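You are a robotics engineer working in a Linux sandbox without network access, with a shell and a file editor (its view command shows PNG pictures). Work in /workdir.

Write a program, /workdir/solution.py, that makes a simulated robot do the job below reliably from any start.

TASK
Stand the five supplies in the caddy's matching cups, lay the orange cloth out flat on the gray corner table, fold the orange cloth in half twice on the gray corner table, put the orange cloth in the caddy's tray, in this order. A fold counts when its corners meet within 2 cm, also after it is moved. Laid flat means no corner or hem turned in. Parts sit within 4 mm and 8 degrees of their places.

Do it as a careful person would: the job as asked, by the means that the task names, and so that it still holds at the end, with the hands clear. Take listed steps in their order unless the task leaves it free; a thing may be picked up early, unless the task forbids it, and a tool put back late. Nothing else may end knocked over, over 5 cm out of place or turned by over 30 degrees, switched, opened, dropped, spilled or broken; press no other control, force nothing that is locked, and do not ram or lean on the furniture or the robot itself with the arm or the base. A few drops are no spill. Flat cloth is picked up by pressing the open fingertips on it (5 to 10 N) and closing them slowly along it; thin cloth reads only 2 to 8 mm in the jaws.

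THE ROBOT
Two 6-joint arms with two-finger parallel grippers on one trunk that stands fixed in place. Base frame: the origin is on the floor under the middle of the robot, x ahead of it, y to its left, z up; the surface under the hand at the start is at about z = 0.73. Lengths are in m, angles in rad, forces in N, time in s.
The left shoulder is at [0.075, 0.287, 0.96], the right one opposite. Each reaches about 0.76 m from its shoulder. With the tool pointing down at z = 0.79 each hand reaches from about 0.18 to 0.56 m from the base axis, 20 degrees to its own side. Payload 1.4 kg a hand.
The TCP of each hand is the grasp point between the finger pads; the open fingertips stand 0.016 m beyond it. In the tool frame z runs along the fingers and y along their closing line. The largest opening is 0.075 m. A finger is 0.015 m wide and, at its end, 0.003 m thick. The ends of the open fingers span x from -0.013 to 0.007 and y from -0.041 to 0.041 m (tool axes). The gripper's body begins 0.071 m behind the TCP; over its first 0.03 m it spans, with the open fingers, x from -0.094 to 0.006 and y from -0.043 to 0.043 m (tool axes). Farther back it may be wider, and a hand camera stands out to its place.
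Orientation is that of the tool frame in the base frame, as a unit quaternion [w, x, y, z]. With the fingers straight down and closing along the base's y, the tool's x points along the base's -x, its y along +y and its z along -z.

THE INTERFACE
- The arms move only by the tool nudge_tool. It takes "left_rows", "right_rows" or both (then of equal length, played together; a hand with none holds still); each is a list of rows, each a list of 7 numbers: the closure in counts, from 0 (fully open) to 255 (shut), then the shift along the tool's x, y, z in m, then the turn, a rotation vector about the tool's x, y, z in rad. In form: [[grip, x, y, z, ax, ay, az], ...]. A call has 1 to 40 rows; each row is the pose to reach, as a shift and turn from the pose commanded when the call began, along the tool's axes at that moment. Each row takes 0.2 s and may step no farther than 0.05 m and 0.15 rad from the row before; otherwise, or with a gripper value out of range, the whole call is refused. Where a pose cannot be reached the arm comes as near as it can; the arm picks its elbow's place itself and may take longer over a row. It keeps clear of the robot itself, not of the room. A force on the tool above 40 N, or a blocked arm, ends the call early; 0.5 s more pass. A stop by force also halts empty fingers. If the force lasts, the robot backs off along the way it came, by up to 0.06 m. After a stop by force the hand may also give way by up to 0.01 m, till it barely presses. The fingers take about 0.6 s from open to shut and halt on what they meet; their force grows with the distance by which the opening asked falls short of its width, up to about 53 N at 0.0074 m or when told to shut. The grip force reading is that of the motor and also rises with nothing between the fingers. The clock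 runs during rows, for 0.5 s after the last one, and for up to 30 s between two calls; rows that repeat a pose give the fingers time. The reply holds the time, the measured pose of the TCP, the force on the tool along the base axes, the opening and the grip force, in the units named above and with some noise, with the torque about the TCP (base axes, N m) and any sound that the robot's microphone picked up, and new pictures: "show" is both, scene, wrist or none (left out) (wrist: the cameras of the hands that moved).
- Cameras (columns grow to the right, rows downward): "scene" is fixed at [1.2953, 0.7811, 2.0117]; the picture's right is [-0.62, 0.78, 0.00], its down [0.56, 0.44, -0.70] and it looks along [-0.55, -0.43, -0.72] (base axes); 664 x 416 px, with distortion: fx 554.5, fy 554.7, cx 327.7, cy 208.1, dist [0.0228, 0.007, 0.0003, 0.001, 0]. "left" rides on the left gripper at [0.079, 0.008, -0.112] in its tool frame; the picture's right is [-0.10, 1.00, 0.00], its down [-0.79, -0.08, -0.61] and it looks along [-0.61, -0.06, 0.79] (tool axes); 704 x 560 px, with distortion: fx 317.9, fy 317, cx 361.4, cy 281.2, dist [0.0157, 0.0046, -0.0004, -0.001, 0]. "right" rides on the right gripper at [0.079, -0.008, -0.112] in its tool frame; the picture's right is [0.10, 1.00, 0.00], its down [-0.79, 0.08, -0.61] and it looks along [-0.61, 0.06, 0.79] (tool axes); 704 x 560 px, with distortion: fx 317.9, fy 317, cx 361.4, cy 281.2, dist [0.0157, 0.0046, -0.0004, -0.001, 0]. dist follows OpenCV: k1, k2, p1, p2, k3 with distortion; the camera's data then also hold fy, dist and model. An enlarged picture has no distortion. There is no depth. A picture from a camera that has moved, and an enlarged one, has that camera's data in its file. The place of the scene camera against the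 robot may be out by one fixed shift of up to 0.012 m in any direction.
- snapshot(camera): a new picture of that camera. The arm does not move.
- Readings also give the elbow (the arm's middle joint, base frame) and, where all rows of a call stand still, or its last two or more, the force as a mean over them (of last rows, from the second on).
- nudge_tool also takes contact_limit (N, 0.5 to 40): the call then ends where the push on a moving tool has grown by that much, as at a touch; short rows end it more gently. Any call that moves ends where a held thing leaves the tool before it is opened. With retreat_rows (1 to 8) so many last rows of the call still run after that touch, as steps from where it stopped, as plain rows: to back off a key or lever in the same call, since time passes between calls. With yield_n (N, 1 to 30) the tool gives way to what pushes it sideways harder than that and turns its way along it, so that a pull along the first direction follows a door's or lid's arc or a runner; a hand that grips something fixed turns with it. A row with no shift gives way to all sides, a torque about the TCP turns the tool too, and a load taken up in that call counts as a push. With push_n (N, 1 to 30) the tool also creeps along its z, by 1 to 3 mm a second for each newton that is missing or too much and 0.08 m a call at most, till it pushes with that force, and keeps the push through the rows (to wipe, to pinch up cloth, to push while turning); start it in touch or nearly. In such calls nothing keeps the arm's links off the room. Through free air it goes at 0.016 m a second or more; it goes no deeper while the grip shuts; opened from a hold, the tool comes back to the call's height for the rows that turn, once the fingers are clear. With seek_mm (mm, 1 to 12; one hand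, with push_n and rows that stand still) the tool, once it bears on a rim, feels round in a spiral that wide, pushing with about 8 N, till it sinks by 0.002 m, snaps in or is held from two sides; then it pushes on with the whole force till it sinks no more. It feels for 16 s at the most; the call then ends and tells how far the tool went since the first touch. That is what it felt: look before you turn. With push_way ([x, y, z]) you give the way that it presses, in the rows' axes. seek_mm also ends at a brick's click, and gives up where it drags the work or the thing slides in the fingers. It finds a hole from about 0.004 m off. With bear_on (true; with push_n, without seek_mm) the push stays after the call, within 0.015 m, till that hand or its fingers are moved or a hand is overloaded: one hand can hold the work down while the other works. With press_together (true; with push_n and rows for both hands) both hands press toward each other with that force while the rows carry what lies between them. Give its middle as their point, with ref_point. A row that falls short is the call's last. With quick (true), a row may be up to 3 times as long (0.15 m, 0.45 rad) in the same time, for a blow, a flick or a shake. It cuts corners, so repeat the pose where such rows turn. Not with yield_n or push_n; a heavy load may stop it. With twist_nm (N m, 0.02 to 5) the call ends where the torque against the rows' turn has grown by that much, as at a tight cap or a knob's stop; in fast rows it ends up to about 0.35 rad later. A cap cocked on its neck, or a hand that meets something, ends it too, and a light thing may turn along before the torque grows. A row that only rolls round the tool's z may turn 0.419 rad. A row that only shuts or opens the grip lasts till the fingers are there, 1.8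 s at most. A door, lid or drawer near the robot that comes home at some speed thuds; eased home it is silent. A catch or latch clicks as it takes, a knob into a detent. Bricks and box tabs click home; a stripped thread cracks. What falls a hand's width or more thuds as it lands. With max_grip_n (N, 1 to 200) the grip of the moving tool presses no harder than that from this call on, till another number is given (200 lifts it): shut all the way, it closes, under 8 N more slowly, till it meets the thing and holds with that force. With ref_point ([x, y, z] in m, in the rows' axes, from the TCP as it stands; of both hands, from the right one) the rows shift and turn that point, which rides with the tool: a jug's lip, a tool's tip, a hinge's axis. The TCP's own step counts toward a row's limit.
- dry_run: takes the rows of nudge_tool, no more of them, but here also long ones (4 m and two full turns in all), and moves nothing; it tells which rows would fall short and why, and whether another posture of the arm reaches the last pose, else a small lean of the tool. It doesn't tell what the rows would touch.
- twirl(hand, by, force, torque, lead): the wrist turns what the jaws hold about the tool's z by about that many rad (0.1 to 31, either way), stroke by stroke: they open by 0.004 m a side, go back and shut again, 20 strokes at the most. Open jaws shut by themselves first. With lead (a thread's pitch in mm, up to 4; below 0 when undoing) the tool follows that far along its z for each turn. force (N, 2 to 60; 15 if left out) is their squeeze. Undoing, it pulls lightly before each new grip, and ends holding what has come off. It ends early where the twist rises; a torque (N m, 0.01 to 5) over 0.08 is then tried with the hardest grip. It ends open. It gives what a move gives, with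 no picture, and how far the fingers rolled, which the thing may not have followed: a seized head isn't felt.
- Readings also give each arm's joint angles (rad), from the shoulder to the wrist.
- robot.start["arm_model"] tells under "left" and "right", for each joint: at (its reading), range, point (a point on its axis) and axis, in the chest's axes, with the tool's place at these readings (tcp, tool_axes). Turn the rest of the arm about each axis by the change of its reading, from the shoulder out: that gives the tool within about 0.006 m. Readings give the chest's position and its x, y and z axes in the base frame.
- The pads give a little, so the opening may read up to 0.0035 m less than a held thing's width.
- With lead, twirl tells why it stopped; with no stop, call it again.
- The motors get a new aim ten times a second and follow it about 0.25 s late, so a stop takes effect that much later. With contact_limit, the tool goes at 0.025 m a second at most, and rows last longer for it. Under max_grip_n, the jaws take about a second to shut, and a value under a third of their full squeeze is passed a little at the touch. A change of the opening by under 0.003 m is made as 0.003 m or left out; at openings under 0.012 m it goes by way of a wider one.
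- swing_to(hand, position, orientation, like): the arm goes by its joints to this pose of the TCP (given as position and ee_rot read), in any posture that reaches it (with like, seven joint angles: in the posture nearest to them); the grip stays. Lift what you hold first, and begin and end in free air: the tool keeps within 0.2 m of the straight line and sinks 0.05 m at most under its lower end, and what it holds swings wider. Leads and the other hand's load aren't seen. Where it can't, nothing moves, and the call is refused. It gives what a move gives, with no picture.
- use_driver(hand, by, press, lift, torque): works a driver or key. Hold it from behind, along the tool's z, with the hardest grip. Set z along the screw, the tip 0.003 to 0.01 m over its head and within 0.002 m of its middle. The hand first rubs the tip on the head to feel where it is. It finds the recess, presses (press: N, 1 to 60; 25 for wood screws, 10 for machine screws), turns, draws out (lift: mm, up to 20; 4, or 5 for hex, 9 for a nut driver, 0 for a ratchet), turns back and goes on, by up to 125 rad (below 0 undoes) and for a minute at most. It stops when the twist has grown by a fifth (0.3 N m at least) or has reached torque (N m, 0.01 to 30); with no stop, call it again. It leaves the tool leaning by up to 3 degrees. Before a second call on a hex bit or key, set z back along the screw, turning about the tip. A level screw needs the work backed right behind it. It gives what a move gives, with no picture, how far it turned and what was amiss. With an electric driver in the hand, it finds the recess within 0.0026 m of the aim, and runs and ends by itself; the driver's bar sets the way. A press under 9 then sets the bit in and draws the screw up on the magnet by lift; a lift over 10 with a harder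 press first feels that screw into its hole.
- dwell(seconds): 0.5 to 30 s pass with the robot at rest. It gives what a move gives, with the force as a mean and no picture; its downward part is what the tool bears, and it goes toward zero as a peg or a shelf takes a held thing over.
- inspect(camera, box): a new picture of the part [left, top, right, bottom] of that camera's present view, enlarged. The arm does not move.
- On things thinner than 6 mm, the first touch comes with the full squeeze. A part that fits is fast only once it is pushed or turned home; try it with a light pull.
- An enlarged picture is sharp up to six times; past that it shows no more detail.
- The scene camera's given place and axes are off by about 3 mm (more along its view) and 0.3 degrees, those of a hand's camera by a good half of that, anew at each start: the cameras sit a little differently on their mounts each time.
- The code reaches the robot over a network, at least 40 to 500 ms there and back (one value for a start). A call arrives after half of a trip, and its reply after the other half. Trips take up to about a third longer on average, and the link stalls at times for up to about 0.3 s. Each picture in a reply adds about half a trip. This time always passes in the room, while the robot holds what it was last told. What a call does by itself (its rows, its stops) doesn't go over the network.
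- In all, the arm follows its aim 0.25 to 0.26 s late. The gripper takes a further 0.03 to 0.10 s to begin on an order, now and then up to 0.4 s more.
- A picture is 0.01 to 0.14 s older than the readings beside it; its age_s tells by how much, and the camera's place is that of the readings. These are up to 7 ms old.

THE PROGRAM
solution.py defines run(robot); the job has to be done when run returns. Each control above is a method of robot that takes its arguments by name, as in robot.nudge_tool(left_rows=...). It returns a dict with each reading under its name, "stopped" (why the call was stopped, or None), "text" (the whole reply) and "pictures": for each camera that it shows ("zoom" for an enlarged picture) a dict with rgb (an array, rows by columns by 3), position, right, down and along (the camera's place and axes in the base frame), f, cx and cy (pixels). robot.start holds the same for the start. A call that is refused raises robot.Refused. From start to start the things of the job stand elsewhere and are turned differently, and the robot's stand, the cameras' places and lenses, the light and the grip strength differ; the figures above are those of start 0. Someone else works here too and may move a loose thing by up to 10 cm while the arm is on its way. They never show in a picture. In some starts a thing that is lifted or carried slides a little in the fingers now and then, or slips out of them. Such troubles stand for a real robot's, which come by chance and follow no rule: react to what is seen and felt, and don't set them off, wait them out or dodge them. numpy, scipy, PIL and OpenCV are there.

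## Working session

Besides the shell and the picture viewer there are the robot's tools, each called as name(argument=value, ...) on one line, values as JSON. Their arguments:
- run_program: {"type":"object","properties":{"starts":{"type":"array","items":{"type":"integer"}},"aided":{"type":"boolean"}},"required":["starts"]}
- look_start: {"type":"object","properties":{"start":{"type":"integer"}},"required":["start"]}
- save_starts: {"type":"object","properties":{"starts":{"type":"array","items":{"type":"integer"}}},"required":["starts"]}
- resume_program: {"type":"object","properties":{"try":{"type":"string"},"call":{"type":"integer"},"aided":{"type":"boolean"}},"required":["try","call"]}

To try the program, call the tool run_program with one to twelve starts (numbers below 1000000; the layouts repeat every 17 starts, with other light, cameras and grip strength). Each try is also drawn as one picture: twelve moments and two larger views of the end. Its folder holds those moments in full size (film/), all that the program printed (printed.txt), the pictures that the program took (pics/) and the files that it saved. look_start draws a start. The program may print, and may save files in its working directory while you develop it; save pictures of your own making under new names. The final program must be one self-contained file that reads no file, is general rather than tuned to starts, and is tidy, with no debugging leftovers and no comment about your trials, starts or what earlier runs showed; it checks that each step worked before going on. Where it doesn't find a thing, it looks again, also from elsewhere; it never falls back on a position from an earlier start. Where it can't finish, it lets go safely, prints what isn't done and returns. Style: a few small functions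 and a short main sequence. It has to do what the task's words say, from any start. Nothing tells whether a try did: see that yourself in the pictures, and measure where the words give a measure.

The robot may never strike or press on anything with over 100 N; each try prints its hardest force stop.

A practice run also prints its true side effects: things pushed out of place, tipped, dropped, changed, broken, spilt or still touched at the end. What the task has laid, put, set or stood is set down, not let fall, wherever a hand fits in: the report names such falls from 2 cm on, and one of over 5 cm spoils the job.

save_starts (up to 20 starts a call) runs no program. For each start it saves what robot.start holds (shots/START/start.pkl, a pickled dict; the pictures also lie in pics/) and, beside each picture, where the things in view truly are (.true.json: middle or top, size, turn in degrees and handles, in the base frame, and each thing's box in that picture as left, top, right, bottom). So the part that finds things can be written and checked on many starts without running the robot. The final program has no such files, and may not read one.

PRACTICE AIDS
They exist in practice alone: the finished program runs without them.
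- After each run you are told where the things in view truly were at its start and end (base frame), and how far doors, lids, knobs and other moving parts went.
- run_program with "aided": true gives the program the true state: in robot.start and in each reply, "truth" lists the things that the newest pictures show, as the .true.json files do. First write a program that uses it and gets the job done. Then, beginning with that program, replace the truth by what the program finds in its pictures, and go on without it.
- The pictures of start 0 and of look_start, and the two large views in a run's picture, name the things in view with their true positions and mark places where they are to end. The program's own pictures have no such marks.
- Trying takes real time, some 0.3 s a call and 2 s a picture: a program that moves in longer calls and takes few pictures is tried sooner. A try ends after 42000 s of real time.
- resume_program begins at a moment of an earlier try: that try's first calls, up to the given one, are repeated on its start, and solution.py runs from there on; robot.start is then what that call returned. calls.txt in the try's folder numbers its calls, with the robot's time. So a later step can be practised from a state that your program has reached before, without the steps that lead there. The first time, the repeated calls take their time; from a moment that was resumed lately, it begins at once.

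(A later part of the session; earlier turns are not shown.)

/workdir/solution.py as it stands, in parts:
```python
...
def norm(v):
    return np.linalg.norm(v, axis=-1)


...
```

View /workdir/runs/051_start668/film.png

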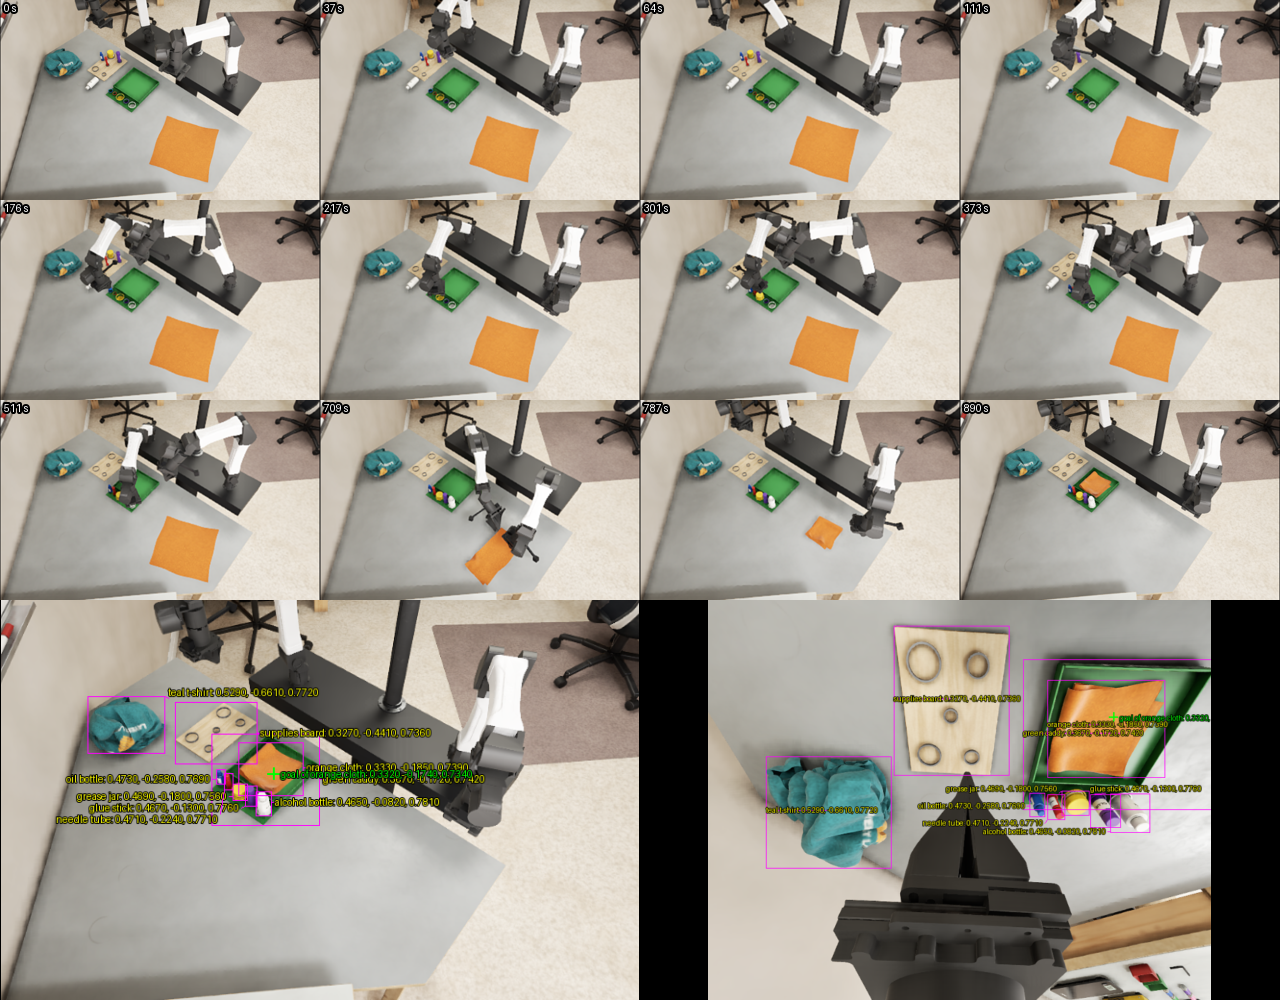

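```bash
cd /workdir; cmp solution.py runs/051_start673/solution.py && echo same file; python - <<'E'
import numpy as np, cv2, glob
D={664:((.436,-.204,-76),[(.515,-.098,.781),(.526,-.143,.776),(.538,-.19,.756),(.55,-.234,.771),(.556,-.268,.769)]),
665:((.369,-.238,-72),[(.441,-.127,.781),(.455,-.172,.776),(.47,-.219,.756),(.484,-.261,.771),(.494,-.295,.769)]),
666:((.334,-.234,-79),[(.416,-.132,.781),(.427,-.177,.776),(.437,-.226,.756),(.444,-.27,.771),(.451,-.303,.769)]),
667:((.433,-.078,-71),[(.503,.035,.781),(.518,-.008,.776),(.534,-.056,.756),(.549,-.098,.771),(.559,-.131,.769)]),
668:((.367,-.172,-87),[(.465,-.082,.781),(.467,-.13,.776),(.469,-.18,.756),(.471,-.224,.771),(.473,-.258,.769)]),
669:((.414,-.076,-111),[(.54,-.033,.781),(.522,-.078,.776),(.505,-.124,.756),(.489,-.165,.771),(.476,-.198,.769)]),
670:((.366,-.118,-70),[(.433,-.004,.781),(.449,-.048,.776),(.466,-.096,.756),(.481,-.137,.771),(.493,-.169,.769)]),
671:((.356,-.201,-94),[(.463,-.124,.781),(.46,-.171,.776),(.458,-.22,.756),(.453,-.265,.771),(.453,-.299,.769)]),
672:((.37,-.13,-68),[(.431,-.013,.781),(.449,-.057,.776),(.468,-.103,.756),(.486,-.143,.771),(.498,-.176,.769)]),
673:((.392,-.236,-91),[(.495,-.153,.781),(.494,-.2,.776),(.493,-.25,.756),(.494,-.294,.771),(.493,-.329,.769)])}
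X=[-.084,-.0375,.012,.057,.0915]; H=[.095,.085,.045,.075,.070]
for k,((x,y,a),P) in D.items():
    a=np.radians(a); R=np.array([[np.cos(a),-np.sin(a)],[np.sin(a),np.cos(a)]])
    print(k,[round(1e3*float(np.linalg.norm(np.array(p)-[*([x,y]+R@[c,.102]),.734+h/2])),1) for p,c,h in zip(P,X,H)])
T=[]
for k in D:
    im=cv2.imread(f'runs/051_start{k}/film.png')[600:1000,860:1220]; im=cv2.resize(im,(324,360)); cv2.putText(im,str(k),(5,350),0,.8,(0,0,255),2); T.append(im)
cv2.imwrite('dev/s1.png',np.vstack([np.hstack(T[:5]),np.hstack(T[5:])]))
E
sed -n 100,103p runs/051_start671/calls.txt | cut -c1-300; for d in runs/051_start*; do echo $d $(grep -ciE "left the|leaves|slip|thud|refus|blocked" $d/calls.txt) grips $(grep -c "max_grip_n.\{0,4\}45" $d/calls.txt); done; grep -hiE "left the|leaves|slip|thud|blocked" runs/051_start*/calls.txt | cut -c1-250 | head
```

```text
same file
664 [0.6, 0.5, 1.1, 1.5, 1.1]
665 [1.1, 1.4, 1.2, 0.7, 1.5]
666 [2.2, 0.9, 0.8, 1.2, 1.5]
667 [1.1, 1.6, 0.8, 1.3, 0.4]
668 [1.1, 0.9, 1.5, 1.1, 0.6]
669 [1.4, 0.9, 0.6, 0.9, 0.4]
670 [0.5, 0.5, 1.7, 0.7, 0.2]
671 [0.9, 0.7, 1.2, 0.9, 1.7]
672 [2.3, 1.6, 1.2, 1.7, 1.1]
673 [1.0, 0.9, 0.9, 1.4, 0.7]
100 143.6 s nudge_tool
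101 143.7 s dry_run
102 147.9 s nudge_tool
103 148.1 s dry_run
runs/051_start664 0 grips 0
runs/051_start665 0 grips 0
runs/051_start666 0 grips 0
runs/051_start667 0 grips 0
runs/051_start668 0 grips 0
runs/051_start669 0 grips 0
runs/051_start670 0 grips 0
runs/051_start671 0 grips 0
runs/051_start672 0 grips 0
runs/051_start673 0 grips 0
```

View /workdir/dev/s1.png

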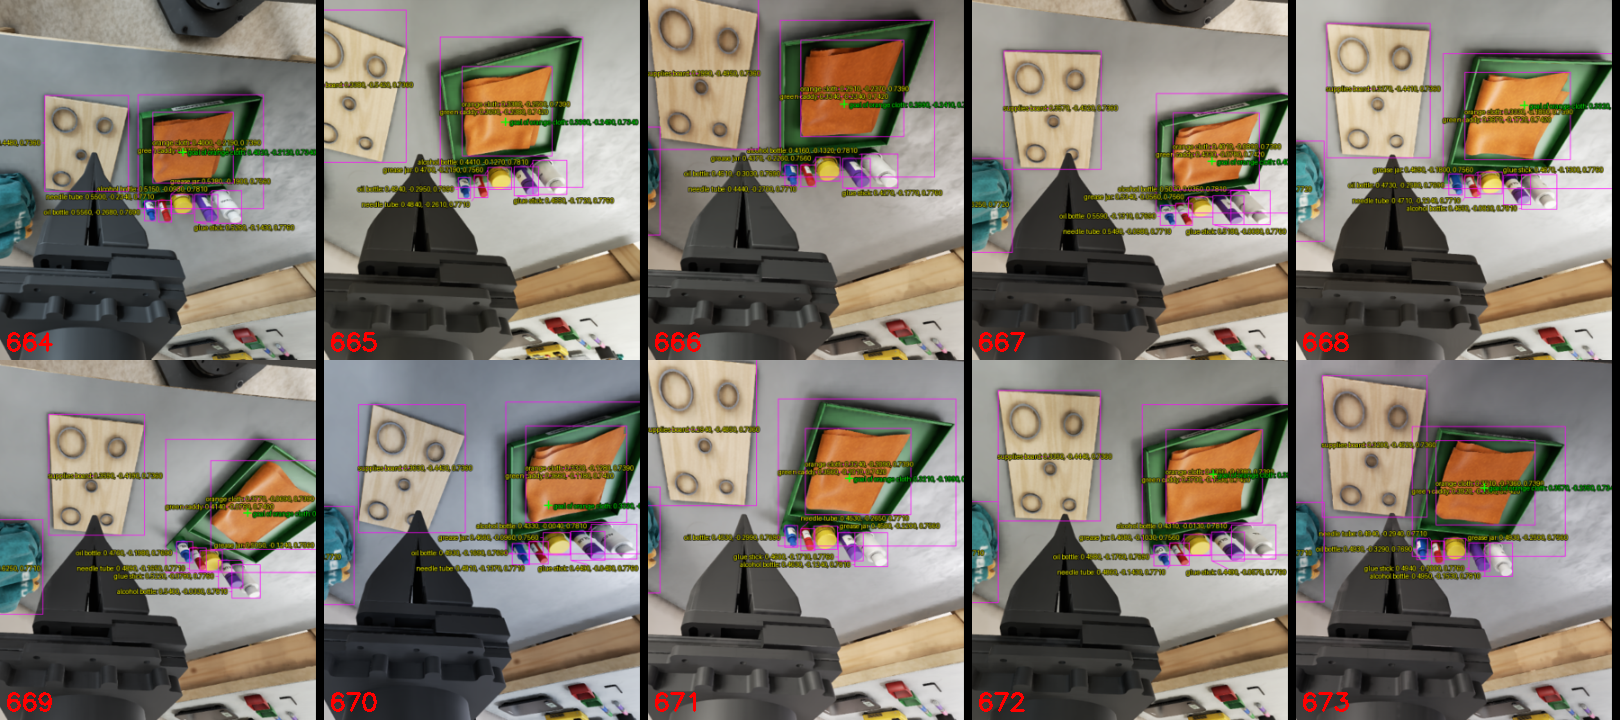

